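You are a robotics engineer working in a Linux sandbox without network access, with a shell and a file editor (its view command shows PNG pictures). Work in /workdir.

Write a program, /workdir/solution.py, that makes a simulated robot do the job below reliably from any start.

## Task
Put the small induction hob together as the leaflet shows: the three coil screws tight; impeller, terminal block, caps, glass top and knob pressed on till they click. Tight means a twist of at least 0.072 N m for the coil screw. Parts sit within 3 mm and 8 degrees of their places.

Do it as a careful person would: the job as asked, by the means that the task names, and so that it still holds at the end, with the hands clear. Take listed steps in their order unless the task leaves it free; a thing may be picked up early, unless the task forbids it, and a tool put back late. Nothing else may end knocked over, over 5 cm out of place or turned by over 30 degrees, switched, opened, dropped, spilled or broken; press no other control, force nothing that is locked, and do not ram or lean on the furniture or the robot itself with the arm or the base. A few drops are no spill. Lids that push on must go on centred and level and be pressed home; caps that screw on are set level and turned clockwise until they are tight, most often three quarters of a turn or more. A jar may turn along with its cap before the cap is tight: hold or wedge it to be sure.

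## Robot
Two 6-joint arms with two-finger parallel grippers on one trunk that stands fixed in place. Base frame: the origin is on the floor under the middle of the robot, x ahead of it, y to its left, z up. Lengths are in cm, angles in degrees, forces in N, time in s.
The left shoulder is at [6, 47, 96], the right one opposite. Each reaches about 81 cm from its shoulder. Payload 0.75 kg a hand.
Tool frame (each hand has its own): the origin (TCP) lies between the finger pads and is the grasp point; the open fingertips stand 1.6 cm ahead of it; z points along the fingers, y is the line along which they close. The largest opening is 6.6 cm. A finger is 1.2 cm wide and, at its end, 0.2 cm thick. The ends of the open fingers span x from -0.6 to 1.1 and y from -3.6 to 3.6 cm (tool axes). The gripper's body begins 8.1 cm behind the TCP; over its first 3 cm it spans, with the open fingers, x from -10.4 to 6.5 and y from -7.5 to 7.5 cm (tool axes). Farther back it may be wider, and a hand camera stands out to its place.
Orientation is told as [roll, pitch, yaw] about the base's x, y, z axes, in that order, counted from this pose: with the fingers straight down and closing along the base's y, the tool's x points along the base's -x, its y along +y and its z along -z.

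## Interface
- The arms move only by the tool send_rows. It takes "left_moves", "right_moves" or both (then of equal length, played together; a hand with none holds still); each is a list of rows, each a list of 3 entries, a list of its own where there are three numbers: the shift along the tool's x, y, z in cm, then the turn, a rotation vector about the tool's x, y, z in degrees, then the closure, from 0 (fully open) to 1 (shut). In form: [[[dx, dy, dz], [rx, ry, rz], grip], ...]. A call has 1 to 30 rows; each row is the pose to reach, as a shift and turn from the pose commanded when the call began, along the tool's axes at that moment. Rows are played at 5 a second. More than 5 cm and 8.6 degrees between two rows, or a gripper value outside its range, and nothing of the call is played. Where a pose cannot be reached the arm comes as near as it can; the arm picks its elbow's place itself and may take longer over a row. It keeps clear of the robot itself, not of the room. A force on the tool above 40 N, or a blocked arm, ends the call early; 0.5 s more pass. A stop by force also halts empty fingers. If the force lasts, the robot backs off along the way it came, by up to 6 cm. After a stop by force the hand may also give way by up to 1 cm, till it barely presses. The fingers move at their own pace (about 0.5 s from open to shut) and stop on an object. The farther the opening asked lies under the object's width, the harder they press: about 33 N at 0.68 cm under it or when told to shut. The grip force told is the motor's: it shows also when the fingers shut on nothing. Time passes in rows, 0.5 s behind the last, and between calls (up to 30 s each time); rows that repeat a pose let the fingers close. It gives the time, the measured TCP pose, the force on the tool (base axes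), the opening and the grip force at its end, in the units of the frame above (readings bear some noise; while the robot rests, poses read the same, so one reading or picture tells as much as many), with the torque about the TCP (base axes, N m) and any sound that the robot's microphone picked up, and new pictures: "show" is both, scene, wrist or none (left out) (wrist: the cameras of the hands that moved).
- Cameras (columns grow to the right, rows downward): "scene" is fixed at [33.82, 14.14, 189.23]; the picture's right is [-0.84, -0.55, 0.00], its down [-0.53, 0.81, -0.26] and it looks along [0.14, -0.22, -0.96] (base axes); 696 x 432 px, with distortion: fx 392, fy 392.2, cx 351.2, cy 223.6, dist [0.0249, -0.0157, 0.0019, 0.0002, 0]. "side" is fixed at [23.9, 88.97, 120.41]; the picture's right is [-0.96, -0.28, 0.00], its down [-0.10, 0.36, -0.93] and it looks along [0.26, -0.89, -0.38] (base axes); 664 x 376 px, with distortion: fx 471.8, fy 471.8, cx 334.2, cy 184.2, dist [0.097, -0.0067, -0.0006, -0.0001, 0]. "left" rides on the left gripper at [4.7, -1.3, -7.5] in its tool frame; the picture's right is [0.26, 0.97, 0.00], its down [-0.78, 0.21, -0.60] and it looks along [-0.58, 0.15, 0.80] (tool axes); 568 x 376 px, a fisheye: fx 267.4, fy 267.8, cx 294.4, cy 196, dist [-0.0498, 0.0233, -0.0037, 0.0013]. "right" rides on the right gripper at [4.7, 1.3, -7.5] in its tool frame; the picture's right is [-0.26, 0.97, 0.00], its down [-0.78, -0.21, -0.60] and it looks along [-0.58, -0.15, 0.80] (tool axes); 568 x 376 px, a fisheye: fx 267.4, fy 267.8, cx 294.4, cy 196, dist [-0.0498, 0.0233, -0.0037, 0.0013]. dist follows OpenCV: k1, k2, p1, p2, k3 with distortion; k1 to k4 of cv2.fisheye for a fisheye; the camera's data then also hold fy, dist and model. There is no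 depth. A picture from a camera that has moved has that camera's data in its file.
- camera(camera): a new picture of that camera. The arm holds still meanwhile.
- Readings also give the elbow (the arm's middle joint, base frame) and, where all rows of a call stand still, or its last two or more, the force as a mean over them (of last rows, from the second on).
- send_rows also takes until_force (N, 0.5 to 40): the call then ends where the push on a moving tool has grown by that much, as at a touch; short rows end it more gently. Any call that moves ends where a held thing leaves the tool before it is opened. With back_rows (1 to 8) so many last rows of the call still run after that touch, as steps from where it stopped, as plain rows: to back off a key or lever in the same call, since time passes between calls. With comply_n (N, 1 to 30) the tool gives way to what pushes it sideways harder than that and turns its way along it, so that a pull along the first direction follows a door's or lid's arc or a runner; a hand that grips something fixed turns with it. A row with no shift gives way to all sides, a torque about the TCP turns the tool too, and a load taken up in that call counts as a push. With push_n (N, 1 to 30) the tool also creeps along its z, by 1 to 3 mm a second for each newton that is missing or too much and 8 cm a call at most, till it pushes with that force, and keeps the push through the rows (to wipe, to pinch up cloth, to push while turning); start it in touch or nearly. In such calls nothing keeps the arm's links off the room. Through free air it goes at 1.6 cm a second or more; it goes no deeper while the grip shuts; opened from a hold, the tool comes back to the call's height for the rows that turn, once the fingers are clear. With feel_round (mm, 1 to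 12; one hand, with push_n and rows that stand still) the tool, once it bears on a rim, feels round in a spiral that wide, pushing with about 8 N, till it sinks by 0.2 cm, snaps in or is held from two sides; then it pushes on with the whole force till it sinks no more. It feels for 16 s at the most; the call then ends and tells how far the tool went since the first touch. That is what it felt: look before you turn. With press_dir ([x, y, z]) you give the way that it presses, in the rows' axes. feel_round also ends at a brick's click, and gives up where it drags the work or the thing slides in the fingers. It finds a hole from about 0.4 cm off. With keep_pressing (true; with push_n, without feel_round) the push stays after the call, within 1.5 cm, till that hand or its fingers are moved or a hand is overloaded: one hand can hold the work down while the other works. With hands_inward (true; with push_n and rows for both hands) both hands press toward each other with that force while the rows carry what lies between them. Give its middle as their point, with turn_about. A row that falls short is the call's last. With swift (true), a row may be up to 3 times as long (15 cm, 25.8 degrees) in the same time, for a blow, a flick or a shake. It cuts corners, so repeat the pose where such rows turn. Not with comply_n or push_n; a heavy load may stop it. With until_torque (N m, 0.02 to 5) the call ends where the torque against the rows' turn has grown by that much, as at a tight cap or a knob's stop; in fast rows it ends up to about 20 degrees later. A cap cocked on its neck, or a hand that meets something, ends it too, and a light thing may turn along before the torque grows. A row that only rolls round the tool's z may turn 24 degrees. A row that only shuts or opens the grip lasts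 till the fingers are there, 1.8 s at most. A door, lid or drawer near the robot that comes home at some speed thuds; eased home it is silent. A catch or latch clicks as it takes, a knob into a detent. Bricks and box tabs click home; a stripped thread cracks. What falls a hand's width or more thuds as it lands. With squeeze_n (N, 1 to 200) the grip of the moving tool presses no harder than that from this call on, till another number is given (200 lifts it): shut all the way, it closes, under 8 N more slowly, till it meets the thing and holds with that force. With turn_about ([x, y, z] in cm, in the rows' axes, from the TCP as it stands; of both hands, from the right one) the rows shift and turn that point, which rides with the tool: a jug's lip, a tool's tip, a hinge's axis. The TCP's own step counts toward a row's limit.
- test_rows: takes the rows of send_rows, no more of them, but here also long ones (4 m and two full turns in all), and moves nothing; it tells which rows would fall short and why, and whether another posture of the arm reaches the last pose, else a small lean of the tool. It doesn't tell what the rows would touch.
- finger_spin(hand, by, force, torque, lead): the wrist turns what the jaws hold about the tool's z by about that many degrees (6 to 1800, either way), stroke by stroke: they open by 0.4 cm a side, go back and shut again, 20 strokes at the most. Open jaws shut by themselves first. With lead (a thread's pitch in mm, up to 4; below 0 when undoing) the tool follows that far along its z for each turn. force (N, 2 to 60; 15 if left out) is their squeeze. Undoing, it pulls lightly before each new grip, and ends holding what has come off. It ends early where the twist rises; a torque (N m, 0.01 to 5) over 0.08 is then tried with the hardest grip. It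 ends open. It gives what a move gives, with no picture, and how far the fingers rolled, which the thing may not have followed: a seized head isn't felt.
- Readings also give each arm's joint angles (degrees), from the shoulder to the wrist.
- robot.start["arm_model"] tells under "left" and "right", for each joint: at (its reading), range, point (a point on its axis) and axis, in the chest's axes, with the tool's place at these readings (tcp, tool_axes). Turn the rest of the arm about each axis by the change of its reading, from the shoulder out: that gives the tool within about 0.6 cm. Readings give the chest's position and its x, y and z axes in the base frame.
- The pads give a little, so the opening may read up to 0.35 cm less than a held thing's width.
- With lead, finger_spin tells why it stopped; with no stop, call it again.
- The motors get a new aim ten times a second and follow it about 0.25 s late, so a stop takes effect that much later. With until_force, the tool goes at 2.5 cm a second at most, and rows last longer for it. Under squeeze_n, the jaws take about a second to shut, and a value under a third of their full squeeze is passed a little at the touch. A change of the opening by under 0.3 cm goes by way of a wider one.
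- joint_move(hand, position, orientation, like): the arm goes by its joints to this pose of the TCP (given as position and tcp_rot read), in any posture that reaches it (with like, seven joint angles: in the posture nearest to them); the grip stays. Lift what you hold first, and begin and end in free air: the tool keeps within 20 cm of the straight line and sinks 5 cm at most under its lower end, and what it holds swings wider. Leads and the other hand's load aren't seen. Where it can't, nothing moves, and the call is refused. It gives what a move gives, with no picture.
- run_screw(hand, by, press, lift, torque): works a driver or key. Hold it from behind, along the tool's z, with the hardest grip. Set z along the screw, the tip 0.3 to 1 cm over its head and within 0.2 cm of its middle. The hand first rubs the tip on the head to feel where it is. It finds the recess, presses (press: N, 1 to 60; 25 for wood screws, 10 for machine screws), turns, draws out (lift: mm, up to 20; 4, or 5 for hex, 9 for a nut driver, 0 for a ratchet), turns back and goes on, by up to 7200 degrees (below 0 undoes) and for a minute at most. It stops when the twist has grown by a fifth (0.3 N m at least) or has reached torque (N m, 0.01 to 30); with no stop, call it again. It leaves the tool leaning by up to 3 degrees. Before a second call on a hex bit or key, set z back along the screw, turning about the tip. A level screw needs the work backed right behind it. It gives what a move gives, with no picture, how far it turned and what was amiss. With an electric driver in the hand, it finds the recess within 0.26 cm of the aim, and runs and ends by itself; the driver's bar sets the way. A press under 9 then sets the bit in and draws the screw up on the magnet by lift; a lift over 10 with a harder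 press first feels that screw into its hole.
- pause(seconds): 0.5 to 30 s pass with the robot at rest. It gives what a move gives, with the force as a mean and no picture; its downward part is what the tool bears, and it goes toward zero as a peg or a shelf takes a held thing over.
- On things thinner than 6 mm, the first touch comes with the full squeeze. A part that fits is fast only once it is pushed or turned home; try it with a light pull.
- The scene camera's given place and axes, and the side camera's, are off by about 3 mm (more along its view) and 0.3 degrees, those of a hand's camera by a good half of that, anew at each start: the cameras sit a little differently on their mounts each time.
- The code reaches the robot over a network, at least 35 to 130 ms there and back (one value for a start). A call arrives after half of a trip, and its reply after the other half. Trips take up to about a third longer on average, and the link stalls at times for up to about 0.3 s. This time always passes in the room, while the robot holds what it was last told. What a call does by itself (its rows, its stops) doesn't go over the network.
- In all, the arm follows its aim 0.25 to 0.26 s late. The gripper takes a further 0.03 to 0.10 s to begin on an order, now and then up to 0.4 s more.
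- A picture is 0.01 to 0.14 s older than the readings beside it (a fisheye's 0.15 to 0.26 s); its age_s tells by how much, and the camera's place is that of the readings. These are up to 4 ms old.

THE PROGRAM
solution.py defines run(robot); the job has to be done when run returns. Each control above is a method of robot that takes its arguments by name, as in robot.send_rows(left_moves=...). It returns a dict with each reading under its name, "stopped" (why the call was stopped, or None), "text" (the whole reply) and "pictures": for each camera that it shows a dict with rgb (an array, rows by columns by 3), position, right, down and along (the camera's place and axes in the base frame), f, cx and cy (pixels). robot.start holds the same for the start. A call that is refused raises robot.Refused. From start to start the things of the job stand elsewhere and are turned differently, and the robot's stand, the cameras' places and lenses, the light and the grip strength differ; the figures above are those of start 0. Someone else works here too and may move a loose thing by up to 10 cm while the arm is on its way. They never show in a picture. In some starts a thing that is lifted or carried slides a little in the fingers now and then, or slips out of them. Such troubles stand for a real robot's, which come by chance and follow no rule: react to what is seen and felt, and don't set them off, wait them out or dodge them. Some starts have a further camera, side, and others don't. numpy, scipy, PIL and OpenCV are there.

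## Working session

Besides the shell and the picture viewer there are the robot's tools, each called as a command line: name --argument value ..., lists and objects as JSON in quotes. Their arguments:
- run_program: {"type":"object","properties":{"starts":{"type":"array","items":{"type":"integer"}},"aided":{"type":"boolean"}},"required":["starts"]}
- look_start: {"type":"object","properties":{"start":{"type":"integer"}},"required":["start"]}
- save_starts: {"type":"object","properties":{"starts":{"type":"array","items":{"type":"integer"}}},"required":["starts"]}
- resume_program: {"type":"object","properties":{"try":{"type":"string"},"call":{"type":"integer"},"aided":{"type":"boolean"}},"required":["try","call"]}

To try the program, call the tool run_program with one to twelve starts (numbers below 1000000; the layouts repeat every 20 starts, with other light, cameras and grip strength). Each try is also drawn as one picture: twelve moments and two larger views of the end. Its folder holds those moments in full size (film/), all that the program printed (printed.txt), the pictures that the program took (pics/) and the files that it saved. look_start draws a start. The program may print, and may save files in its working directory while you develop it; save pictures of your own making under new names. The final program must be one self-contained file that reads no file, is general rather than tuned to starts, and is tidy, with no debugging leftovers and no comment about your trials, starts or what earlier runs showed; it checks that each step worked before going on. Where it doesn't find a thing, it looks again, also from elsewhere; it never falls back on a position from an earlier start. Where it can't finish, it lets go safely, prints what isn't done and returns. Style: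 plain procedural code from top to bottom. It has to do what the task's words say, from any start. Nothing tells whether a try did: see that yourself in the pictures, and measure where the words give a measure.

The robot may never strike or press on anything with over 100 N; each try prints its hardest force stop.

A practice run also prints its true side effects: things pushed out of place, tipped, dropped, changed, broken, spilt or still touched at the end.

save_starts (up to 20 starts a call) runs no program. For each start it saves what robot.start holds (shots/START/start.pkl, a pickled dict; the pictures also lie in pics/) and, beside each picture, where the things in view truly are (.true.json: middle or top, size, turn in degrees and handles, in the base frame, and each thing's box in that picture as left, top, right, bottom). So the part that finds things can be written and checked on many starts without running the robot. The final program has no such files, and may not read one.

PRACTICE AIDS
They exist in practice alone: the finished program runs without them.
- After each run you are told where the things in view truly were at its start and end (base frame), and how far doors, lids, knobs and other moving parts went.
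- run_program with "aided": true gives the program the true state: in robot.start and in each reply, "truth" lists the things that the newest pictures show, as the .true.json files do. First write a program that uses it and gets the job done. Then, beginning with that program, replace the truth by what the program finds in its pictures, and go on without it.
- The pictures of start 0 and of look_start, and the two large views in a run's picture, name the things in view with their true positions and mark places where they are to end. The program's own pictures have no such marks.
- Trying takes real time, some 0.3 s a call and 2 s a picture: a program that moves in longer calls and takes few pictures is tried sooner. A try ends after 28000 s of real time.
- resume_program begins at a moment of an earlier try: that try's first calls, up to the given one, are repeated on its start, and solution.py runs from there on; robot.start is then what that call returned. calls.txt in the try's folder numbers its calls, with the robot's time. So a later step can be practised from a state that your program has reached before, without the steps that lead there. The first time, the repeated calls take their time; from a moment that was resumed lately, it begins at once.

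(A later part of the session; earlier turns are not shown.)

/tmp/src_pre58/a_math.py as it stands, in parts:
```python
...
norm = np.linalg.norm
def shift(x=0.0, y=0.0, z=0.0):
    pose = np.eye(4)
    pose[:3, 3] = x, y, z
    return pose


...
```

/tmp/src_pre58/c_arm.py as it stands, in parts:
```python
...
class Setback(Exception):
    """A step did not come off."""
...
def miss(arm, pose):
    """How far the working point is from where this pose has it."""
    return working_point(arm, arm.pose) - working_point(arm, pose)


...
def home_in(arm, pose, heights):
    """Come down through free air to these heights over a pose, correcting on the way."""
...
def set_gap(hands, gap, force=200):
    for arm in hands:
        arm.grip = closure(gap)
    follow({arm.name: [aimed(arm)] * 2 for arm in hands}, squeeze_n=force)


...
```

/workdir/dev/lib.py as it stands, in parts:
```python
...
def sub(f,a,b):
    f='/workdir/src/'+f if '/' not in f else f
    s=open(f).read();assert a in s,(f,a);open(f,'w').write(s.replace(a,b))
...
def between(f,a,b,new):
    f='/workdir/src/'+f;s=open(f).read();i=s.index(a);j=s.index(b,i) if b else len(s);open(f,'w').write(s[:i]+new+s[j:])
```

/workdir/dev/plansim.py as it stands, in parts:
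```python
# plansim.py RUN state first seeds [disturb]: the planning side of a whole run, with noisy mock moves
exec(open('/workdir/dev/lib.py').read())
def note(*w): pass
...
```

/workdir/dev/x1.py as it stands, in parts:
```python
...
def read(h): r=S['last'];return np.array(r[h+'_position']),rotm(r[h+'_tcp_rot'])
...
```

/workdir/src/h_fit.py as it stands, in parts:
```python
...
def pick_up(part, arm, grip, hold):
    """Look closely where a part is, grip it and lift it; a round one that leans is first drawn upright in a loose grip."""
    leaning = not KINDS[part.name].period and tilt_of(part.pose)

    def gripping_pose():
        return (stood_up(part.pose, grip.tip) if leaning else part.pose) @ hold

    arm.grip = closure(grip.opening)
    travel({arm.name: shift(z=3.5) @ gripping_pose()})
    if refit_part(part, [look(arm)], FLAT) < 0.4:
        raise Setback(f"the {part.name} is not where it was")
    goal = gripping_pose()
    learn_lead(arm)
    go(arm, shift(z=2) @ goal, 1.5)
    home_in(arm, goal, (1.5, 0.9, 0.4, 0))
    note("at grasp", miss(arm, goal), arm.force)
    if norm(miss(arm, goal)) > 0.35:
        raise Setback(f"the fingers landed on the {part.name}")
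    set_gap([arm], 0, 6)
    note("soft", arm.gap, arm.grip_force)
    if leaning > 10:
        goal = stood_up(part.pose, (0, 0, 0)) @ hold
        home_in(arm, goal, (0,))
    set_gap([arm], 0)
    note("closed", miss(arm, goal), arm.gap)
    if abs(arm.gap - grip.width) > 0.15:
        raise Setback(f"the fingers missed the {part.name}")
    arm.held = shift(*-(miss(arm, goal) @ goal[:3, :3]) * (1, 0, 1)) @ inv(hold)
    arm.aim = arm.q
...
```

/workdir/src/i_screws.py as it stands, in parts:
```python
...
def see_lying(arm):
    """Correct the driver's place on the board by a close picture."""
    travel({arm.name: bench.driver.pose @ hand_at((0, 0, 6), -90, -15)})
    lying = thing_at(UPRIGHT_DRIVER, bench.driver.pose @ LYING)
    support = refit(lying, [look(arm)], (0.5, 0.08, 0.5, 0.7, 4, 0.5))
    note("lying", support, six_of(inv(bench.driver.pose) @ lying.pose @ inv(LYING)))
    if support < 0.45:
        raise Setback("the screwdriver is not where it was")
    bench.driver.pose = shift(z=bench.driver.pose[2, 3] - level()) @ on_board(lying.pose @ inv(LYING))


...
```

```bash
cd /workdir; for s in 34 30; do echo == $s; awk '/STATE dropped/{f=1} f' runs/058_start$s/notes.txt | grep -v "stops so far\|stations" | cut -c1-170 | tail -$((s==34?24:12)); grep "find screwdriver" runs/058_start$s/notes.txt | tail -3 | cut -c1-120; done; grep "find screwdriver" runs/058_start26/notes.txt | tail -2 | cut -c1-120; grep -h SETBACK runs/058*/notes.txt | grep -v "min()\|StopIter" | cut -c1-120
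```

```text
== 34
1131 c622 v152 refit fan frame 0.79 [ 0. 0.04 0. -0. -0. 0.25]
1136 c628 v152 at grasp [-0.04 0.06 -0.02] [-7. -1.2 2.2]
1138 c629 v152 soft 0.32 8.2
1139 c630 v152 closed [-0.05 0.04 -0.04] 0.26
1143 c633 v153 in hand 0.72 [-0.02 -0.03 -0.05 0.51 -2.08 0.23] [0.72 0.6 ]
1156 c647 v153 lowered 4.19 [ 0.14 -0.14 0.08] [-9.8 -1.3 7.2]
1160 c651 v153 SETBACK 
1174 c661 v153 ---- impeller right 8 [ 60.73 -41.89 75.27 -0. 0. -0.01]
1180 c663 v154 refit impeller 0.9 [-0.04 -0.03 -0. 0. 0. -0. ]
1185 c669 v154 at grasp [ 0.01 0.08 -0.06] [-3.7 -0.7 -0.4]
1187 c670 v154 soft 2.35 7.0
1188 c671 v154 closed [ 0.12 -0.14 0.1 ] 2.29
1191 c674 v155 in hand 0.73 [-0.22 -0.01 -0.05 0.02 -0.13 -0. ] [0.73 0.6 ]
1202 c685 v155 lowered 3.65 [ 0.14 -0.03 -0.04] [-6.9 -1.2 6.1]
1213 c692 v156 lying 0.48 [ 0.19 0.41 0.1 0.14 0.07 -0.51]
1217 c695 v156 >> stopped in row 1 (right hand): the force on the tool passed its limit at 46 N (the readings are from after the stop); the commanded pose is now the meas
1218 c695 v156 SETBACK stopped in row 1 (right hand): the force on the tool passed its limit at 46 N (the readings are from after the stop); the commanded pose is now the
1235 c706 v156 ---- heat sensor right 30 [ 41.95 -32.52 75.37 -0. -0. -0.01]
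1240 c708 v157 refit heat sensor 0.78 [ 0.02 -0. 0. 0. -0. -0. ]
1246 c714 v157 at grasp [ 0.02 -0.02 -0.06] [ 0.8 0.9 -3.5]
1247 c715 v157 soft 1.51 4.8
1248 c716 v157 closed [0.07 0.06 0.08] 1.45
1252 c719 v158 in hand 0.52 [-0.02 0.02 -0.03 0.04 -0.52 -0. ] [0.52 0.45]
1260 c727 v158 lowered 0.19 [0.06 0.02 0.05] [-4.4 -0.8 7.1]
842 c457 v121 find screwdriver [0.79 0.46] [41.08 38.12 75.27] [39.49 35.1 75.27]
915 c492 v133 find screwdriver [0.8 0.45] [41.07 38.13 75.27] [39.55 35.13 75.27]
1028 c553 v147 find screwdriver [0.43 0.4 ] [ 40.62 -14.17 75.27] [ 47.39 -28.17 75.27]
== 30
1205 c666 v154 closed [-0.05 0.11 -0.11] 2.29
1209 c669 v155 in hand 0.71 [-0.14 -0.01 -0.02 0.03 0.12 -0. ] [0.71 0.59]
1219 c679 v155 lowered 0.81 [-0.07 -0.08 0.07] [-9.8 -2.1 6.2]
1232 c686 v156 lying 0.84 [ 0.01 -0. 0.07 -0.01 -0.08 0.33]
1251 c703 v156 lowered 2.55 [ 0.19 0.05 -0.04] [-2.8 1.6 9.1]
1261 c709 v157 lying 0.84 [ 0.11 -0.01 0.07 0.01 -0.04 0.2 ]
1261 c709 v157 ---- heat sensor right 30 [ 41.06 -32.07 75.28 -0. -0. 0.5 ]
1272 c712 v158 refit heat sensor 0.83 [ 0.01 0.02 0. 0. -0. 0. ]
1277 c718 v158 at grasp [-0.09 -0.01 -0.07] [-1.3 0. 0.7]
1278 c719 v158 soft 2.18 7.3
1279 c720 v158 closed [ 0.01 -0.08 -0.07] 2.18
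1279 c720 v158 SETBACK the fingers missed the heat sensor
858 c458 v121 find screwdriver [0.79 0.43] [39.55 38.64 75.18] [37.98 35.56 75.18]
932 c493 v133 find screwdriver [0.79 0.45] [39.55 38.63 75.18] [37.98 35.57 75.18]
1045 c553 v147 find screwdriver [0.75 0.41] [38.94 38.67 75.18] [37.48 35.54 75.18]
952 c488 v133 find screwdriver [0.81 0.43] [39.98 38.59 75.19] [38.45 35.47 75.19]
1067 c548 v147 find screwdriver [0.8 0.47] [39.96 38.69 75.19] [38.34 35.68 75.19]
1203 c642 v153 SETBACK 
1177 c645 v153 SETBACK 
1279 c720 v158 SETBACK the fingers missed the heat sensor
1160 c651 v153 SETBACK 
1218 c695 v156 SETBACK stopped in row 1 (right hand): the force on the tool passed its limit at 46 N (the readings are f
```

View /workdir/runs/058_start34/film.png

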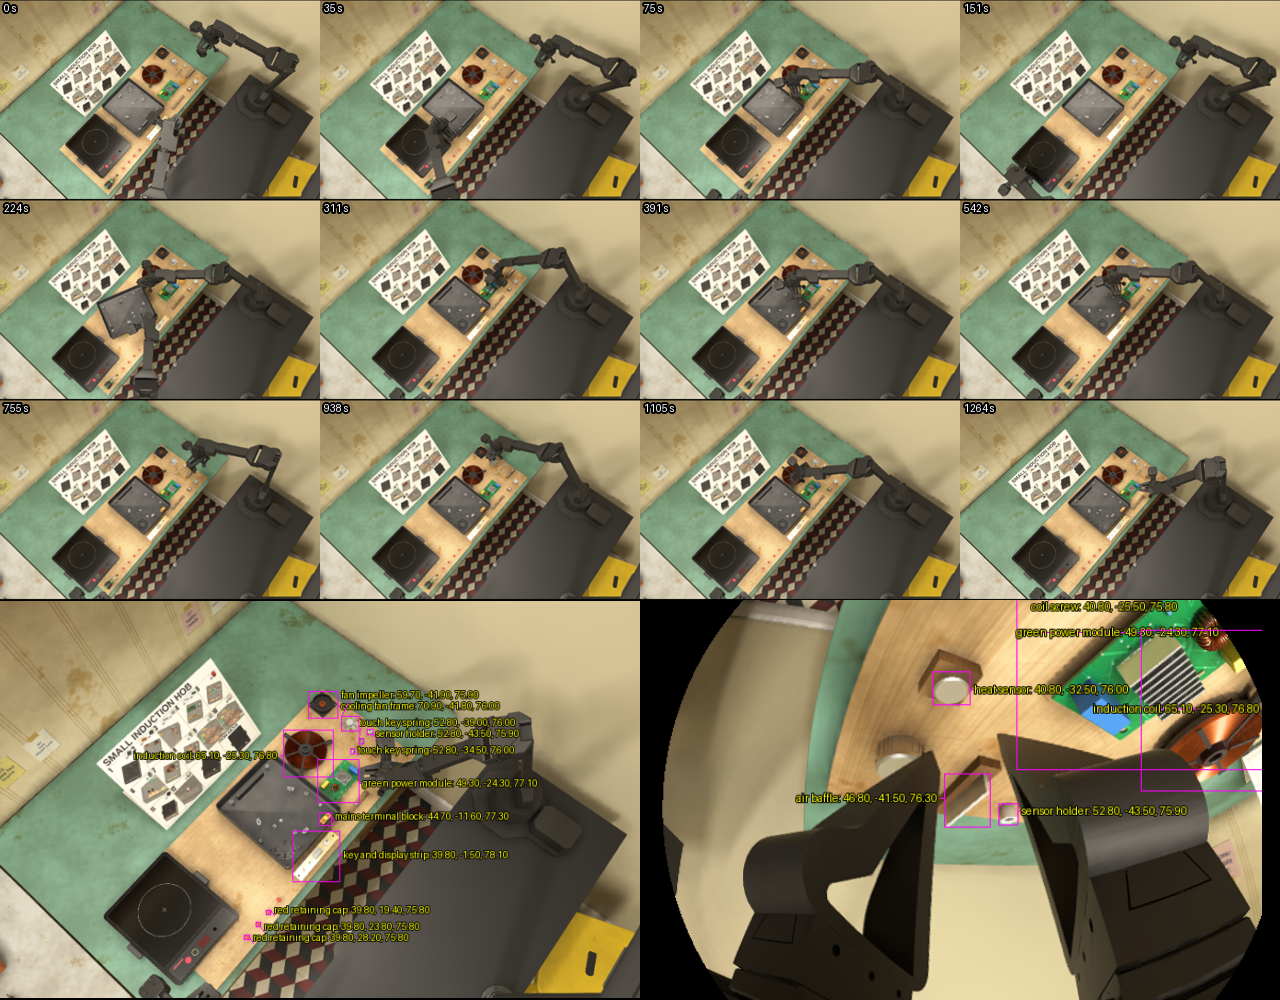

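```bash
cd /workdir && python - <<'E'
exec(open('/workdir/dev/lib.py').read())
sub('i_screws.py','if support < 0.45:','if support < 0.6:')
between('h_fit.py','    home_in(arm, goal, (1.5, 0.9, 0.4, 0))','    if leaning > 10','''    for heights in (1.5, 0.9, 0.4, 0), (0.4, 0), (0.4, 0):
        home_in(arm, goal, heights)
        note("at grasp", miss(arm, goal), arm.force)
        if norm(miss(arm, goal)) > 0.35:
            raise Setback(f"the fingers landed on the {part.name}")
        set_gap([arm], 0, 6)
        note("soft", arm.gap, arm.grip_force)
        if arm.gap < grip.width + 0.4:
            break
        set_gap([arm], grip.opening)
        goal = shift(z=0.1) @ goal
''')
sub('h_fit.py','''"""Look closely where a part is, grip it and lift it; a round one that leans is first drawn upright in a loose grip."""''','''"""Look closely where a part is, grip it, a little higher if the jaws meet its rest, and lift it;
    a round one that leans is first drawn upright in a loose grip."""''')
E
grep -h -- "---- \(power\|coil\)" runs/058*/notes.txt | cut -d' ' -f5- | paste - - | cut -c1-170; grep -h " soft " runs/05[78]*/notes.txt -A1 | awk '/soft/{s=$5} /closed/{print s-$NF}' | sort -n | tail -4; python dev/sum.py '058:*' | cut -c1-200 | grep termi; cat dev/slides.py | head -12; for s in 26 30 34; do awk '/STATE|---- term/{exit} 1' runs/058_start$s/notes.txt | grep "confirm base" | cut -d' ' -f6-; done
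```

```text
power module right 30 [ 50.3 -22.99 76.16 0. 0. 0.42]	coil right 35 [ 64.81 -24.85 76.19 -0. 0. 0.4 ]
power module right 30 [ 50.55 -22.71 76.19 0. 0. 0.55]	coil right 35 [ 65.67 -24.84 76.18 -0. 0. -0.02]
power module right 30 [ 49.94 -22.98 76.22 0. 0. 0.54]	coil right 35 [ 64.49 -24.86 76.2 -0. 0. 0.44]
power module right 30 [ 48.82 -24.18 76.18 0. -0. 0.72]	coil right 35 [ 64. -24.12 76.2 -0. 0. 2.95]
power module right 30 [ 50.95 -23.54 76.25 0. 0. -0.03]	coil right 35 [ 65.47 -25.53 76.27 -0. 0. -0.01]
power module right 30 [ 50.33 -24.26 76.26 0. 0. -0.24]	coil right 35 [ 65.15 -25.43 76.27 -0. -0. 0.1 ]
0.1
0.11
0.12
0.13
262 v31  termi block right 8 1.19 r.85,.06 g.09,-.08,-.04 h.85!-.04,-.03,.41 h.85!.00,-.01,-.32 L.06,.03,.03 F6
257 v31  termi block right 8 1.13 r.80,.01 g-.03,.06,-.11 h.81!-.04,-.09,-.72 C.91,.02,-.28 h.82!.01,-.00,.26 L.07,.03,.11 F6
250 v31  termi block right 8 1.36 r.83,.03 g.08,.01,.06 h.85!-.02,-.04,.08 h.81!.01,-.04,-.39 L.05,.04,.07 F6
import sys,glob,re,numpy as np
num=lambda s:[float(x) for x in re.findall(r'-?\d+\.?\d*',s)]
for f in sorted(glob.glob('/workdir/runs/'+sys.argv[1].replace(':','_start'))):
  out='';cur=[]
  for l in list(open(f+'/notes.txt'))+['0 c0 v0 x']:
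    m=re.match(r'(\d+) c(\d+) v(-?\d+) (.*)',l)
    if not m: continue
    t,c,v,s=m.groups()
    if s.startswith('slide') and len(num(s))==17: cur.append([int(t)]+num(s))
    elif cur:
      a=np.array(cur);cur=[];lag=np.hypot(a[:,[7,10]],a[:,[8,11]]).max();ld=np.hypot(a[:,[13,15]],a[:,[14,16]]).max()
      out+=f' | {a[0,0]:.0f}: {a[0,3]:.0f}>{a[-1,3]:.0f} {lag:.1f} {ld:.0f}N'
0.89 [-0.02 0. -0.03 -0.04 -0.02 -0.01]
0.87 [ 0.12 -0. -0.07 0. 0.09 -0.32]
0.77 [-0.07 0.04 -0.18 -0.02 -0. 0.15]
0.85 [-0. -0.01 0. -0.06 -0.01 -0.05]
0.84 [ 0.06 -0.03 0. 0.06 -0.04 -0.46]
0.88 [-0. 0.11 0.01 0.04 0.04 0.02]
0.81 [-0.01 0. 0. -0.03 -0.05 0.09]
0.88 [ 0.05 -0.03 -0.01 0.04 0.02 -0.22]
0.85 [ 0.07 0.05 -0.05 -0.02 -0.04 -0.04]
```

```bash
cd /workdir && ./mk.sh x9 && wc -l solution.py && python3 -c "import ast;ast.parse(open('solution.py').read())" && cat dev/x9.py && cat mk.sh && df -h . | tail -1 && free -m
```

```text
2289 solution.py
2289 solution.py
RESUME=None
def main():
    for i,t in enumerate(list_tasks()):
        if not persevere(*t): return
        keep(f't{i+1}')
    print('DONE')
#!/bin/bash
# mk.sh [harness] : builds solution.py
cd /workdir; cat $(ls src/*.py | sed 's/b_/b1_/' | sort | sed 's/b1_/b_/') ${1:+dev/spy.py dev/$1.py} > solution.py; python -m py_compile solution.py && wc -l solution.py
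/dev/vda        252G  6.3G   75G   8% /
               total        used        free      shared  buff/cache   available
Mem:            3984         388        3329          13         514        3596
Swap:              0           0           0
```

run_program --starts '[37,38,39,40,41,42,43,44,45,46]' --aided false

```text
start 37: the program ran to its end; ended at 2697 s after 1759 calls; force stops 0; side effects: none; picture: runs/059_start37/film.png
truly, at the start (base frame, cm): cooling fan frame middle [69.8, -41.5, 76.0], turned -90.0 degrees; green power module middle [49.8, -23.5, 77.1], turned -90.0 degrees; key and display strip middle [39.8, -1.5, 78.1], turned -90.0 degrees; touch key spring middle [52.8, -34.5, 76.0], turned -90.0 degrees; touch key spring middle [52.8, -39.0, 76.0], turned -90.0 degrees; air baffle middle [46.8, -41.5, 76.3], turned -90.0 degrees; induction coil middle [65.4, -25.5, 76.8], turned -90.0 degrees; sensor holder middle [52.8, -43.5, 75.9], turned -90.0 degrees; heat sensor middle [40.8, -32.5, 76.0], turned -90.0 degrees; fan impeller middle [60.3, -41.5, 75.9], turned -90.0 degrees; red retaining cap middle [39.8, 15.0, 75.8], turned -90.0 degrees; red retaining cap middle [39.8, 19.4, 75.8], turned -90.0 degrees; red retaining cap middle [39.8, 23.8, 75.8], turned -90.0 degrees; red retaining cap middle [39.8, 28.2, 75.8], turned -90.0 degrees; mains terminal block middle [46.8, -34.0, 76.0], turned -90.0 degrees; coil screw middle [40.8, -17.5, 75.8], turned -90.0 degrees
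truly, at the end (base frame, cm): cooling fan frame middle [66.3, -11.4, 77.2], turned -87.0 degrees; green power module middle [61.7, -0.3, 77.6], turned -87.0 degrees; key and display strip middle [44.9, -5.0, 81.1], turned -87.0 degrees; touch key spring middle [44.8, -2.1, 80.2], turned -147.0 degrees; air baffle middle [59.6, -11.7, 77.5], turned -87.0 degrees; induction coil middle [60.2, -4.2, 79.4], turned -87.0 degrees; sensor holder middle [59.2, -4.2, 79.9], turned 163.0 degrees; fan impeller middle [66.3, -11.4, 77.9], turned 47.0 degrees; red retaining cap middle [44.5, 2.7, 80.0], turned -72.0 degrees; red retaining cap middle [45.3, -12.7, 80.0], turned -147.0 degrees; red retaining cap middle [64.8, -5.9, 77.5], turned -179.0 degrees; red retaining cap middle [58.6, 5.2, 77.5], turned -163.0 degrees; mains terminal block middle [68.5, 3.2, 77.3], turned -87.0 degrees; glass hob top middle [56.7, -4.4, 80.6], turned -87.0 degrees; power knob middle [45.2, -9.8, 82.7], turned -87.0 degrees; stubby screwdriver middle [40.1, 36.9, 76.8], turned -91.0 degrees
Could not fit the heat sensor: stopped in row 2 (right hand): the held thing left the tool; the commanded pose is now the measured one.
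DONE

start 38: the program ran to its end; ended at 2714 s after 1774 calls; force stops 0; side effects: none; picture: runs/059_start38/film.png
truly, at the start (base frame, cm): cooling fan frame middle [69.8, -41.5, 76.0], turned -90.0 degrees; green power module middle [49.8, -23.5, 77.1], turned -90.0 degrees; key and display strip middle [39.8, -1.5, 78.1], turned -90.0 degrees; touch key spring middle [52.8, -34.5, 76.0], turned -90.0 degrees; touch key spring middle [52.8, -39.0, 76.0], turned -90.0 degrees; air baffle middle [46.8, -41.5, 76.3], turned -90.0 degrees; induction coil middle [65.4, -25.5, 76.8], turned -90.0 degrees; sensor holder middle [52.8, -43.5, 75.9], turned -90.0 degrees; heat sensor middle [40.8, -32.5, 76.0], turned -90.0 degrees; fan impeller middle [60.3, -41.5, 75.9], turned -90.0 degrees; red retaining cap middle [39.8, 15.0, 75.8], turned -90.0 degrees; red retaining cap middle [39.8, 19.4, 75.8], turned -90.0 degrees; red retaining cap middle [39.8, 23.8, 75.8], turned -90.0 degrees; red retaining cap middle [39.8, 28.2, 75.8], turned -90.0 degrees; mains terminal block middle [46.8, -34.0, 76.0], turned -90.0 degrees; coil screw middle [40.8, -17.5, 75.8], turned -90.0 degrees
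truly, at the end (base frame, cm): cooling fan frame middle [66.2, -11.9, 77.2], turned -88.0 degrees; green power module middle [61.8, -0.8, 77.6], turned -88.0 degrees; key and display strip middle [44.9, -5.0, 81.1], turned -88.0 degrees; air baffle middle [59.5, -12.2, 77.5], turned -88.0 degrees; induction coil middle [60.2, -4.6, 79.4], turned -88.0 degrees; sensor holder middle [59.2, -4.6, 79.9], turned 161.0 degrees; fan impeller middle [66.2, -11.9, 77.9], turned 47.0 degrees; red retaining cap middle [44.7, 2.6, 80.0], turned -73.0 degrees; red retaining cap middle [45.1, -12.8, 80.0], turned -147.0 degrees; red retaining cap middle [64.7, -6.4, 77.5], turned 178.0 degrees; red retaining cap middle [58.8, 4.8, 77.5], turned -164.0 degrees; mains terminal block middle [68.7, 2.6, 77.3], turned -88.0 degrees; glass hob top middle [56.7, -4.7, 80.6], turned -88.0 degrees; power knob middle [45.1, -9.8, 82.7], turned -88.0 degrees; stubby screwdriver middle [39.9, 37.0, 76.8], turned -91.0 degrees
Could not fit the spring: the spring is not where it was.
DONE

start 39: the program ran to its end; ended at 2642 s after 1738 calls; force stops 0; side effects: none; picture: runs/059_start39/film.png
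truly, at the start (base frame, cm): cooling fan frame middle [69.8, -41.5, 76.0], turned -90.0 degrees; green power module middle [49.8, -23.5, 77.1], turned -90.0 degrees; key and display strip middle [39.8, -1.5, 78.1], turned -90.0 degrees; touch key spring middle [52.8, -34.5, 76.0], turned -90.0 degrees; touch key spring middle [52.8, -39.0, 76.0], turned -90.0 degrees; air baffle middle [46.8, -41.5, 76.3], turned -90.0 degrees; induction coil middle [65.4, -25.5, 76.8], turned -90.0 degrees; sensor holder middle [52.8, -43.5, 75.9], turned -90.0 degrees; heat sensor middle [40.8, -32.5, 76.0], turned -90.0 degrees; fan impeller middle [60.3, -41.5, 75.9], turned -90.0 degrees; red retaining cap middle [39.8, 15.0, 75.8], turned -90.0 degrees; red retaining cap middle [39.8, 19.4, 75.8], turned -90.0 degrees; red retaining cap middle [39.8, 23.8, 75.8], turned -90.0 degrees; red retaining cap middle [39.8, 28.2, 75.8], turned -90.0 degrees; mains terminal block middle [46.8, -34.0, 76.0], turned -90.0 degrees; coil screw middle [40.8, -17.5, 75.8], turned -90.0 degrees
truly, at the end (base frame, cm): cooling fan frame middle [66.5, -11.8, 77.2], turned -87.0 degrees; green power module middle [61.9, -0.7, 77.6], turned -87.0 degrees; key and display strip middle [45.1, -5.4, 81.1], turned -87.0 degrees; touch key spring middle [44.8, 0.1, 80.2], turned -151.0 degrees; touch key spring middle [45.0, -2.5, 80.2], turned -147.0 degrees; air baffle middle [59.8, -12.1, 77.5], turned -87.0 degrees; induction coil middle [60.4, -4.6, 79.4], turned -87.0 degrees; sensor holder middle [59.4, -4.7, 79.9], turned 166.0 degrees; heat sensor middle [59.4, -4.6, 80.6], turned 137.0 degrees; fan impeller middle [66.5, -11.8, 77.9], turned 48.0 degrees; red retaining cap middle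 [44.7, 2.3, 80.0], turned -72.0 degrees; red retaining cap middle [45.5, -13.1, 80.0], turned -139.0 degrees; red retaining cap middle [64.9, -6.3, 77.5], turned 153.0 degrees; red retaining cap middle [58.8, 4.8, 77.5], turned -164.0 degrees; mains terminal block middle [68.7, 2.8, 77.3], turned -87.0 degrees; glass hob top middle [56.9, -4.8, 80.6], turned -87.0 degrees
Could not fit the knob: the knob is not where it was.
DONE

start 40: the program ran to its end; ended at 2762 s after 1860 calls; force stops 0; side effects: none; picture: runs/059_start40/film.png
truly, at the start (base frame, cm): cooling fan frame middle [69.8, -41.5, 76.0], turned -90.0 degrees; green power module middle [49.8, -23.5, 77.1], turned -90.0 degrees; key and display strip middle [39.8, -1.5, 78.1], turned -90.0 degrees; touch key spring middle [52.8, -34.5, 76.0], turned -90.0 degrees; touch key spring middle [52.8, -39.0, 76.0], turned -90.0 degrees; air baffle middle [46.8, -41.5, 76.3], turned -90.0 degrees; induction coil middle [65.4, -25.5, 76.8], turned -90.0 degrees; sensor holder middle [52.8, -43.5, 75.9], turned -90.0 degrees; heat sensor middle [40.8, -32.5, 76.0], turned -90.0 degrees; fan impeller middle [60.3, -41.5, 75.9], turned -90.0 degrees; red retaining cap middle [39.8, 15.0, 75.8], turned -90.0 degrees; red retaining cap middle [39.8, 19.4, 75.8], turned -90.0 degrees; red retaining cap middle [39.8, 23.8, 75.8], turned -90.0 degrees; red retaining cap middle [39.8, 28.2, 75.8], turned -90.0 degrees; mains terminal block middle [46.8, -34.0, 76.0], turned -90.0 degrees; coil screw middle [40.8, -17.5, 75.8], turned -90.0 degrees
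truly, at the end (base frame, cm): cooling fan frame middle [66.5, -11.5, 77.2], turned -87.0 degrees; green power module middle [61.9, -0.5, 77.6], turned -87.0 degrees; key and display strip middle [45.1, -5.1, 81.1], turned -87.0 degrees; touch key spring middle [44.8, 0.3, 80.2], turned -160.0 degrees; touch key spring middle [45.0, -2.3, 80.2], turned -147.0 degrees; air baffle middle [59.8, -11.9, 77.5], turned -87.0 degrees; induction coil middle [60.4, -4.4, 79.4], turned -87.0 degrees; sensor holder middle [59.4, -4.4, 79.9], turned 162.0 degrees; heat sensor middle [59.4, -4.3, 80.6], turned 168.0 degrees; fan impeller middle [66.5, -11.5, 77.9], turned 47.0 degrees; red retaining cap middle [44.7, 2.5, 80.0], turned -72.0 degrees; red retaining cap middle [45.5, -12.9, 80.0], turned -146.0 degrees; red retaining cap middle [64.9, -6.1, 77.5], turned -178.0 degrees; red retaining cap middle [58.7, 5.0, 77.5], turned -163.0 degrees; mains terminal block middle [68.7, 3.1, 77.3], turned -87.0 degrees; glass hob top middle [56.8, -4.6, 80.6], turned -87.0 degrees
Could not fit the terminal block: there is no way to get the terminal block to its seat.
DONE

start 41: the program ran to its end; ended at 2846 s after 1931 calls; force stops 0; side effects: none; picture: runs/059_start41/film.png
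truly, at the start (base frame, cm): cooling fan frame middle [69.8, -41.5, 76.0], turned -90.0 degrees; green power module middle [49.8, -23.5, 77.1], turned -90.0 degrees; key and display strip middle [39.8, -1.5, 78.1], turned -90.0 degrees; touch key spring middle [52.8, -34.5, 76.0], turned -90.0 degrees; touch key spring middle [52.8, -39.0, 76.0], turned -90.0 degrees; air baffle middle [46.8, -41.5, 76.3], turned -90.0 degrees; induction coil middle [65.4, -25.5, 76.8], turned -90.0 degrees; sensor holder middle [52.8, -43.5, 75.9], turned -90.0 degrees; heat sensor middle [40.8, -32.5, 76.0], turned -90.0 degrees; fan impeller middle [60.3, -41.5, 75.9], turned -90.0 degrees; red retaining cap middle [39.8, 15.0, 75.8], turned -90.0 degrees; red retaining cap middle [39.8, 19.4, 75.8], turned -90.0 degrees; red retaining cap middle [39.8, 23.8, 75.8], turned -90.0 degrees; red retaining cap middle [39.8, 28.2, 75.8], turned -90.0 degrees; mains terminal block middle [46.8, -34.0, 76.0], turned -90.0 degrees; coil screw middle [40.8, -17.5, 75.8], turned -90.0 degrees
truly, at the end (base frame, cm): cooling fan frame middle [66.6, -11.0, 77.2], turned -86.0 degrees; green power module middle [61.8, 0.0, 77.6], turned -86.0 degrees; key and display strip middle [45.1, -4.9, 81.1], turned -86.0 degrees; air baffle middle [59.9, -11.4, 77.5], turned -86.0 degrees; induction coil middle [60.4, -3.9, 79.4], turned -86.0 degrees; sensor holder middle [59.4, -3.9, 79.9], turned 164.0 degrees; heat sensor middle [59.4, -3.9, 80.6], turned 49.0 degrees; fan impeller middle [66.6, -11.0, 77.9], turned 48.0 degrees; red retaining cap middle [44.6, 2.8, 80.0], turned -71.0 degrees; red retaining cap middle [45.6, -12.6, 80.0], turned -97.0 degrees; red retaining cap middle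 [65.0, -5.5, 77.5], turned 153.0 degrees; red retaining cap middle [58.7, 5.5, 77.5], turned -166.0 degrees; mains terminal block middle [68.6, 3.6, 77.3], turned -86.0 degrees; glass hob top middle [56.9, -4.2, 80.6], turned -86.0 degrees; power knob middle [45.4, -9.6, 82.7], turned -86.0 degrees; stubby screwdriver middle [40.1, 36.9, 76.8], turned -91.0 degrees
Could not tighten a screw: the screwdriver has shifted in the hand.
Could not set the glass top on: stopped in row 10 (left hand): the held thing left the tool; the commanded pose is now the measured one.
DONE

start 42: the program ran to its end; ended at 2529 s after 1794 calls; force stops 0; side effects: none; picture: runs/059_start42/film.png
truly, at the start (base frame, cm): cooling fan frame middle [69.8, -41.5, 76.0], turned -90.0 degrees; green power module middle [49.8, -23.5, 77.1], turned -90.0 degrees; key and display strip middle [39.8, -1.5, 78.1], turned -90.0 degrees; touch key spring middle [52.8, -34.5, 76.0], turned -90.0 degrees; touch key spring middle [52.8, -39.0, 76.0], turned -90.0 degrees; air baffle middle [46.8, -41.5, 76.3], turned -90.0 degrees; induction coil middle [65.4, -25.5, 76.8], turned -90.0 degrees; sensor holder middle [52.8, -43.5, 75.9], turned -90.0 degrees; heat sensor middle [40.8, -32.5, 76.0], turned -90.0 degrees; fan impeller middle [60.3, -41.5, 75.9], turned -90.0 degrees; red retaining cap middle [39.8, 15.0, 75.8], turned -90.0 degrees; red retaining cap middle [39.8, 19.4, 75.8], turned -90.0 degrees; red retaining cap middle [39.8, 23.8, 75.8], turned -90.0 degrees; red retaining cap middle [39.8, 28.2, 75.8], turned -90.0 degrees; mains terminal block middle [46.8, -34.0, 76.0], turned -90.0 degrees; coil screw middle [40.8, -17.5, 75.8], turned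 -90.0 degrees
truly, at the end (base frame, cm): cooling fan frame middle [66.2, -10.9, 77.2], turned -89.0 degrees; green power module middle [61.9, 0.2, 77.6], turned -89.0 degrees; key and display strip middle [45.1, -4.0, 81.1], turned -88.0 degrees; touch key spring middle [45.0, -1.1, 80.2], turned -165.0 degrees; air baffle middle [59.5, -11.1, 77.5], turned -89.0 degrees; induction coil middle [60.3, -3.6, 79.4], turned -88.0 degrees; sensor holder middle [59.3, -3.6, 79.9], turned 157.0 degrees; heat sensor middle [59.3, -3.5, 80.6], turned 153.0 degrees; fan impeller middle [66.3, -10.9, 77.9], turned 46.0 degrees; red retaining cap middle [44.8, 3.7, 80.0], turned -73.0 degrees; red retaining cap middle [45.2, -11.7, 80.0], turned -147.0 degrees; red retaining cap middle [64.9, -5.4, 77.5], turned 180.0 degrees; red retaining cap middle [59.0, 5.8, 77.5], turned -167.0 degrees; mains terminal block middle [68.8, 3.6, 77.3], turned -89.0 degrees; glass hob top middle [56.8, -3.7, 80.6], turned -88.0 degrees; power knob middle [45.2, -8.8, 82.7], turned -88.0 degrees
Could not fit the spring: the spring is not where it was.
DONE

start 43: the program ran to its end; ended at 2668 s after 1805 calls; force stops 1, the hardest at 40 N; side effects: none; picture: runs/059_start43/film.png
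truly, at the start (base frame, cm): cooling fan frame middle [69.8, -41.5, 76.0], turned -90.0 degrees; green power module middle [49.8, -23.5, 77.1], turned -90.0 degrees; key and display strip middle [39.8, -1.5, 78.1], turned -90.0 degrees; touch key spring middle [52.8, -34.5, 76.0], turned -90.0 degrees; touch key spring middle [52.8, -39.0, 76.0], turned -90.0 degrees; air baffle middle [46.8, -41.5, 76.3], turned -90.0 degrees; induction coil middle [65.4, -25.5, 76.8], turned -90.0 degrees; sensor holder middle [52.8, -43.5, 75.9], turned -90.0 degrees; heat sensor middle [40.8, -32.5, 76.0], turned -90.0 degrees; fan impeller middle [60.3, -41.5, 75.9], turned -90.0 degrees; red retaining cap middle [39.8, 15.0, 75.8], turned -90.0 degrees; red retaining cap middle [39.8, 19.4, 75.8], turned -90.0 degrees; red retaining cap middle [39.8, 23.8, 75.8], turned -90.0 degrees; red retaining cap middle [39.8, 28.2, 75.8], turned -90.0 degrees; mains terminal block middle [46.8, -34.0, 76.0], turned -90.0 degrees; coil screw middle [40.8, -17.5, 75.8], turned -90.0 degrees
truly, at the end (base frame, cm): cooling fan frame middle [66.3, -11.3, 77.2], turned -89.0 degrees; green power module middle [62.1, -0.1, 77.6], turned -89.0 degrees; key and display strip middle [45.2, -4.1, 81.1], turned -89.0 degrees; air baffle middle [59.6, -11.4, 77.5], turned -89.0 degrees; induction coil middle [60.5, -4.0, 79.4], turned -89.0 degrees; sensor holder middle [59.5, -3.9, 79.9], turned 157.0 degrees; fan impeller middle [66.3, -11.3, 77.9], turned 45.0 degrees; red retaining cap middle [45.0, 3.5, 80.0], turned -72.0 degrees; red retaining cap middle [45.3, -11.9, 80.0], turned -148.0 degrees; red retaining cap middle [65.0, -5.8, 77.5], turned 177.0 degrees; red retaining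 cap middle [59.2, 5.5, 77.5], turned -165.0 degrees; mains terminal block middle [69.0, 3.1, 77.3], turned -89.0 degrees; glass hob top middle [56.9, -4.0, 80.6], turned -89.0 degrees; power knob middle [45.3, -8.9, 82.7], turned -90.0 degrees; stubby screwdriver middle [40.0, 36.9, 76.8], turned -91.0 degrees
Could not set the glass top on: stopped in row 7 (right hand): the force on the tool passed its limit at 40 N (the readings are from after the stop); the commanded pose is now the measured one.
DONE

start 44: the program ran to its end; ended at 2532 s after 1742 calls; force stops 0; side effects: none; picture: runs/059_start44/film.png
truly, at the start (base frame, cm): cooling fan frame middle [69.8, -41.5, 76.0], turned -90.0 degrees; green power module middle [49.8, -23.5, 77.1], turned -90.0 degrees; key and display strip middle [39.8, -1.5, 78.1], turned -90.0 degrees; touch key spring middle [52.8, -34.5, 76.0], turned -90.0 degrees; touch key spring middle [52.8, -39.0, 76.0], turned -90.0 degrees; air baffle middle [46.8, -41.5, 76.3], turned -90.0 degrees; induction coil middle [65.4, -25.5, 76.8], turned -90.0 degrees; sensor holder middle [52.8, -43.5, 75.9], turned -90.0 degrees; heat sensor middle [40.8, -32.5, 76.0], turned -90.0 degrees; fan impeller middle [60.3, -41.5, 75.9], turned -90.0 degrees; red retaining cap middle [39.8, 15.0, 75.8], turned -90.0 degrees; red retaining cap middle [39.8, 19.4, 75.8], turned -90.0 degrees; red retaining cap middle [39.8, 23.8, 75.8], turned -90.0 degrees; red retaining cap middle [39.8, 28.2, 75.8], turned -90.0 degrees; mains terminal block middle [46.8, -34.0, 76.0], turned -90.0 degrees; coil screw middle [40.8, -17.5, 75.8], turned -90.0 degrees
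truly, at the end (base frame, cm): cooling fan frame middle [66.7, -11.6, 77.2], turned -87.0 degrees; green power module middle [62.0, -0.6, 77.6], turned -87.0 degrees; key and display strip middle [45.2, -5.4, 81.1], turned -87.0 degrees; touch key spring middle [44.9, 0.0, 80.2], turned -146.0 degrees; touch key spring middle [45.0, -2.6, 80.2], turned -160.0 degrees; air baffle middle [60.0, -12.0, 77.5], turned -87.0 degrees; induction coil middle [60.5, -4.5, 79.4], turned -87.0 degrees; sensor holder middle [59.5, -4.5, 79.9], turned 160.0 degrees; fan impeller middle [66.7, -11.6, 77.9], turned 48.0 degrees; red retaining cap middle [44.8, 2.2, 80.0], turned -71.0 degrees; red retaining cap middle [45.7, -13.1, 80.0], turned -98.0 degrees; red retaining cap middle [65.1, -6.2, 77.5], turned 153.0 degrees; red retaining cap middle [58.9, 4.9, 77.5], turned -164.0 degrees; mains terminal block middle [68.8, 3.0, 77.3], turned -86.0 degrees; glass hob top middle [57.0, -4.7, 80.6], turned -87.0 degrees; power knob middle [45.5, -10.2, 82.7], turned -87.0 degrees
Could not tighten a screw: stopped in row 7 (left hand): the held thing left the tool; the commanded pose is now the measured one.
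DONE

start 45: the program ran to its end; ended at 3094 s after 2064 calls; force stops 5, the hardest at 42 N; side effects: hob driver is still touched; picture: runs/059_start45/film.png
truly, at the start (base frame, cm): cooling fan frame middle [69.8, -41.5, 76.0], turned -90.0 degrees; green power module middle [49.8, -23.5, 77.1], turned -90.0 degrees; key and display strip middle [39.8, -1.5, 78.1], turned -90.0 degrees; touch key spring middle [52.8, -34.5, 76.0], turned -90.0 degrees; touch key spring middle [52.8, -39.0, 76.0], turned -90.0 degrees; air baffle middle [46.8, -41.5, 76.3], turned -90.0 degrees; induction coil middle [65.4, -25.5, 76.8], turned -90.0 degrees; sensor holder middle [52.8, -43.5, 75.9], turned -90.0 degrees; heat sensor middle [40.8, -32.5, 76.0], turned -90.0 degrees; fan impeller middle [60.3, -41.5, 75.9], turned -90.0 degrees; red retaining cap middle [39.8, 15.0, 75.8], turned -90.0 degrees; red retaining cap middle [39.8, 19.4, 75.8], turned -90.0 degrees; red retaining cap middle [39.8, 23.8, 75.8], turned -90.0 degrees; red retaining cap middle [39.8, 28.2, 75.8], turned -90.0 degrees; mains terminal block middle [46.8, -34.0, 76.0], turned -90.0 degrees; coil screw middle [40.8, -17.5, 75.8], turned -90.0 degrees
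truly, at the end (base frame, cm): cooling fan frame middle [61.3, 17.6, 77.2], turned 1.0 degrees; green power module middle [50.1, 13.5, 77.6], turned 1.0 degrees; key and display strip middle [54.0, -3.5, 81.1], turned 1.0 degrees; touch key spring middle [48.6, -3.6, 80.2], turned -64.0 degrees; touch key spring middle [51.2, -3.5, 80.2], turned -59.0 degrees; air baffle middle [62.2, 10.1, 76.5], turned -34.0 degrees; induction coil middle [53.8, 11.9, 79.4], turned 1.0 degrees; sensor holder middle [52.8, -43.5, 75.9], turned -90.0 degrees; heat sensor middle [40.8, -32.5, 76.0], turned -90.0 degrees; fan impeller middle [61.3, 17.6, 77.9], turned 136.0 degrees; red retaining cap middle [46.3, -3.5, 80.0], turned 16.0 degrees; red retaining cap middle [61.7, -3.3, 80.0], turned -14.0 degrees; red retaining cap middle [55.7, 16.4, 77.5], turned -90.0 degrees; red retaining cap middle [44.3, 10.7, 77.5], turned -80.0 degrees; mains terminal block middle [46.7, 20.5, 77.3], turned 1.0 degrees; glass hob top middle [60.2, 37.2, 76.5], turned -88.0 degrees
Could not fit the air baffle: the air baffle does not go in.
Could not fit the air baffle: the air baffle does not go in.
Could not fit the coil: the fingers landed on the coil.
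Could not tighten a screw: the screwdriver has shifted in the hand.
Could not tighten a screw: stopped in row 6 (left hand): the force on the tool passed its limit at 40 N (the readings are from after the stop); the commanded pose is now the measured one.
Could not tighten a screw: stopped in row 1 (left hand): the force on the tool passed its limit at 40 N (the readings are from after the stop); the commanded pose is now the measured one.
Could not tighten a screw: stopped in row 1 (left hand): the force on the tool passed its limit at 42 N (the readings are from after the stop); the commanded pose is now the measured one.
Could not tighten a screw: stopped in row 1 (left hand): the force on the tool passed its limit at 40 N (the readings are from after the stop); the commanded pose is now the measured one.
Could not tighten a screw: stopped in row 1 (left hand): the force on the tool passed its limit at 40 N (the readings are from after the stop); the commanded pose is now the measured one.

start 46: the program ran to its end; ended at 1871 s after 1100 calls; force stops 0; side effects: none; picture: runs/059_start46/film.png
truly, at the start (base frame, cm): cooling fan frame middle [69.8, -41.5, 76.0], turned -90.0 degrees; green power module middle [49.8, -23.5, 77.1], turned -90.0 degrees; key and display strip middle [39.8, -1.5, 78.1], turned -90.0 degrees; touch key spring middle [52.8, -34.5, 76.0], turned -90.0 degrees; touch key spring middle [52.8, -39.0, 76.0], turned -90.0 degrees; air baffle middle [46.8, -41.5, 76.3], turned -90.0 degrees; induction coil middle [65.4, -25.5, 76.8], turned -90.0 degrees; sensor holder middle [52.8, -43.5, 75.9], turned -90.0 degrees; heat sensor middle [40.8, -32.5, 76.0], turned -90.0 degrees; fan impeller middle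 [60.3, -41.5, 75.9], turned -90.0 degrees; red retaining cap middle [39.8, 15.0, 75.8], turned -90.0 degrees; red retaining cap middle [39.8, 19.4, 75.8], turned -90.0 degrees; red retaining cap middle [39.8, 23.8, 75.8], turned -90.0 degrees; red retaining cap middle [39.8, 28.2, 75.8], turned -90.0 degrees; mains terminal block middle [46.8, -34.0, 76.0], turned -90.0 degrees; coil screw middle [40.8, -17.5, 75.8], turned -90.0 degrees
truly, at the end (base frame, cm): cooling fan frame middle [61.7, 8.2, 77.2], turned -1.0 degrees; green power module middle [50.3, 4.4, 77.6], turned -1.0 degrees; key and display strip middle [53.8, -12.7, 81.1], turned -1.0 degrees; touch key spring middle [48.4, -12.6, 80.2], turned -62.0 degrees; touch key spring middle [50.9, -12.6, 80.2], turned -61.0 degrees; air baffle middle [61.6, 1.5, 77.5], turned -1.0 degrees; induction coil middle [54.1, 3.4, 79.7], turned 9.0 degrees; sensor holder middle [52.8, -43.5, 75.9], turned -90.0 degrees; heat sensor middle [40.8, -32.5, 76.0], turned -90.0 degrees; fan impeller middle [61.7, 8.3, 77.9], turned 133.0 degrees; red retaining cap middle [46.1, -12.6, 80.0], turned 14.0 degrees; red retaining cap middle [61.5, -12.8, 80.0], turned -6.0 degrees; red retaining cap middle [56.0, 7.1, 77.5], turned -93.0 degrees; red retaining cap middle [44.6, 1.7, 77.5], turned -78.0 degrees; mains terminal block middle [47.2, 11.4, 77.3], turned -1.0 degrees; coil screw middle [40.8, -17.5, 75.8], turned -90.0 degrees
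Could not fit the cap: the cap has slid in the fingers.
Could not fit the coil: stopped in row 9 (right hand): the held thing left the tool; the commanded pose is now the measured one.
Could not fit the coil: the coil is nowhere to be seen.
Could not fit the coil: the coil is nowhere to be seen.
Could not fit the coil: the coil is nowhere to be seen.
Could not fit the coil: the coil is nowhere to be seen.
```

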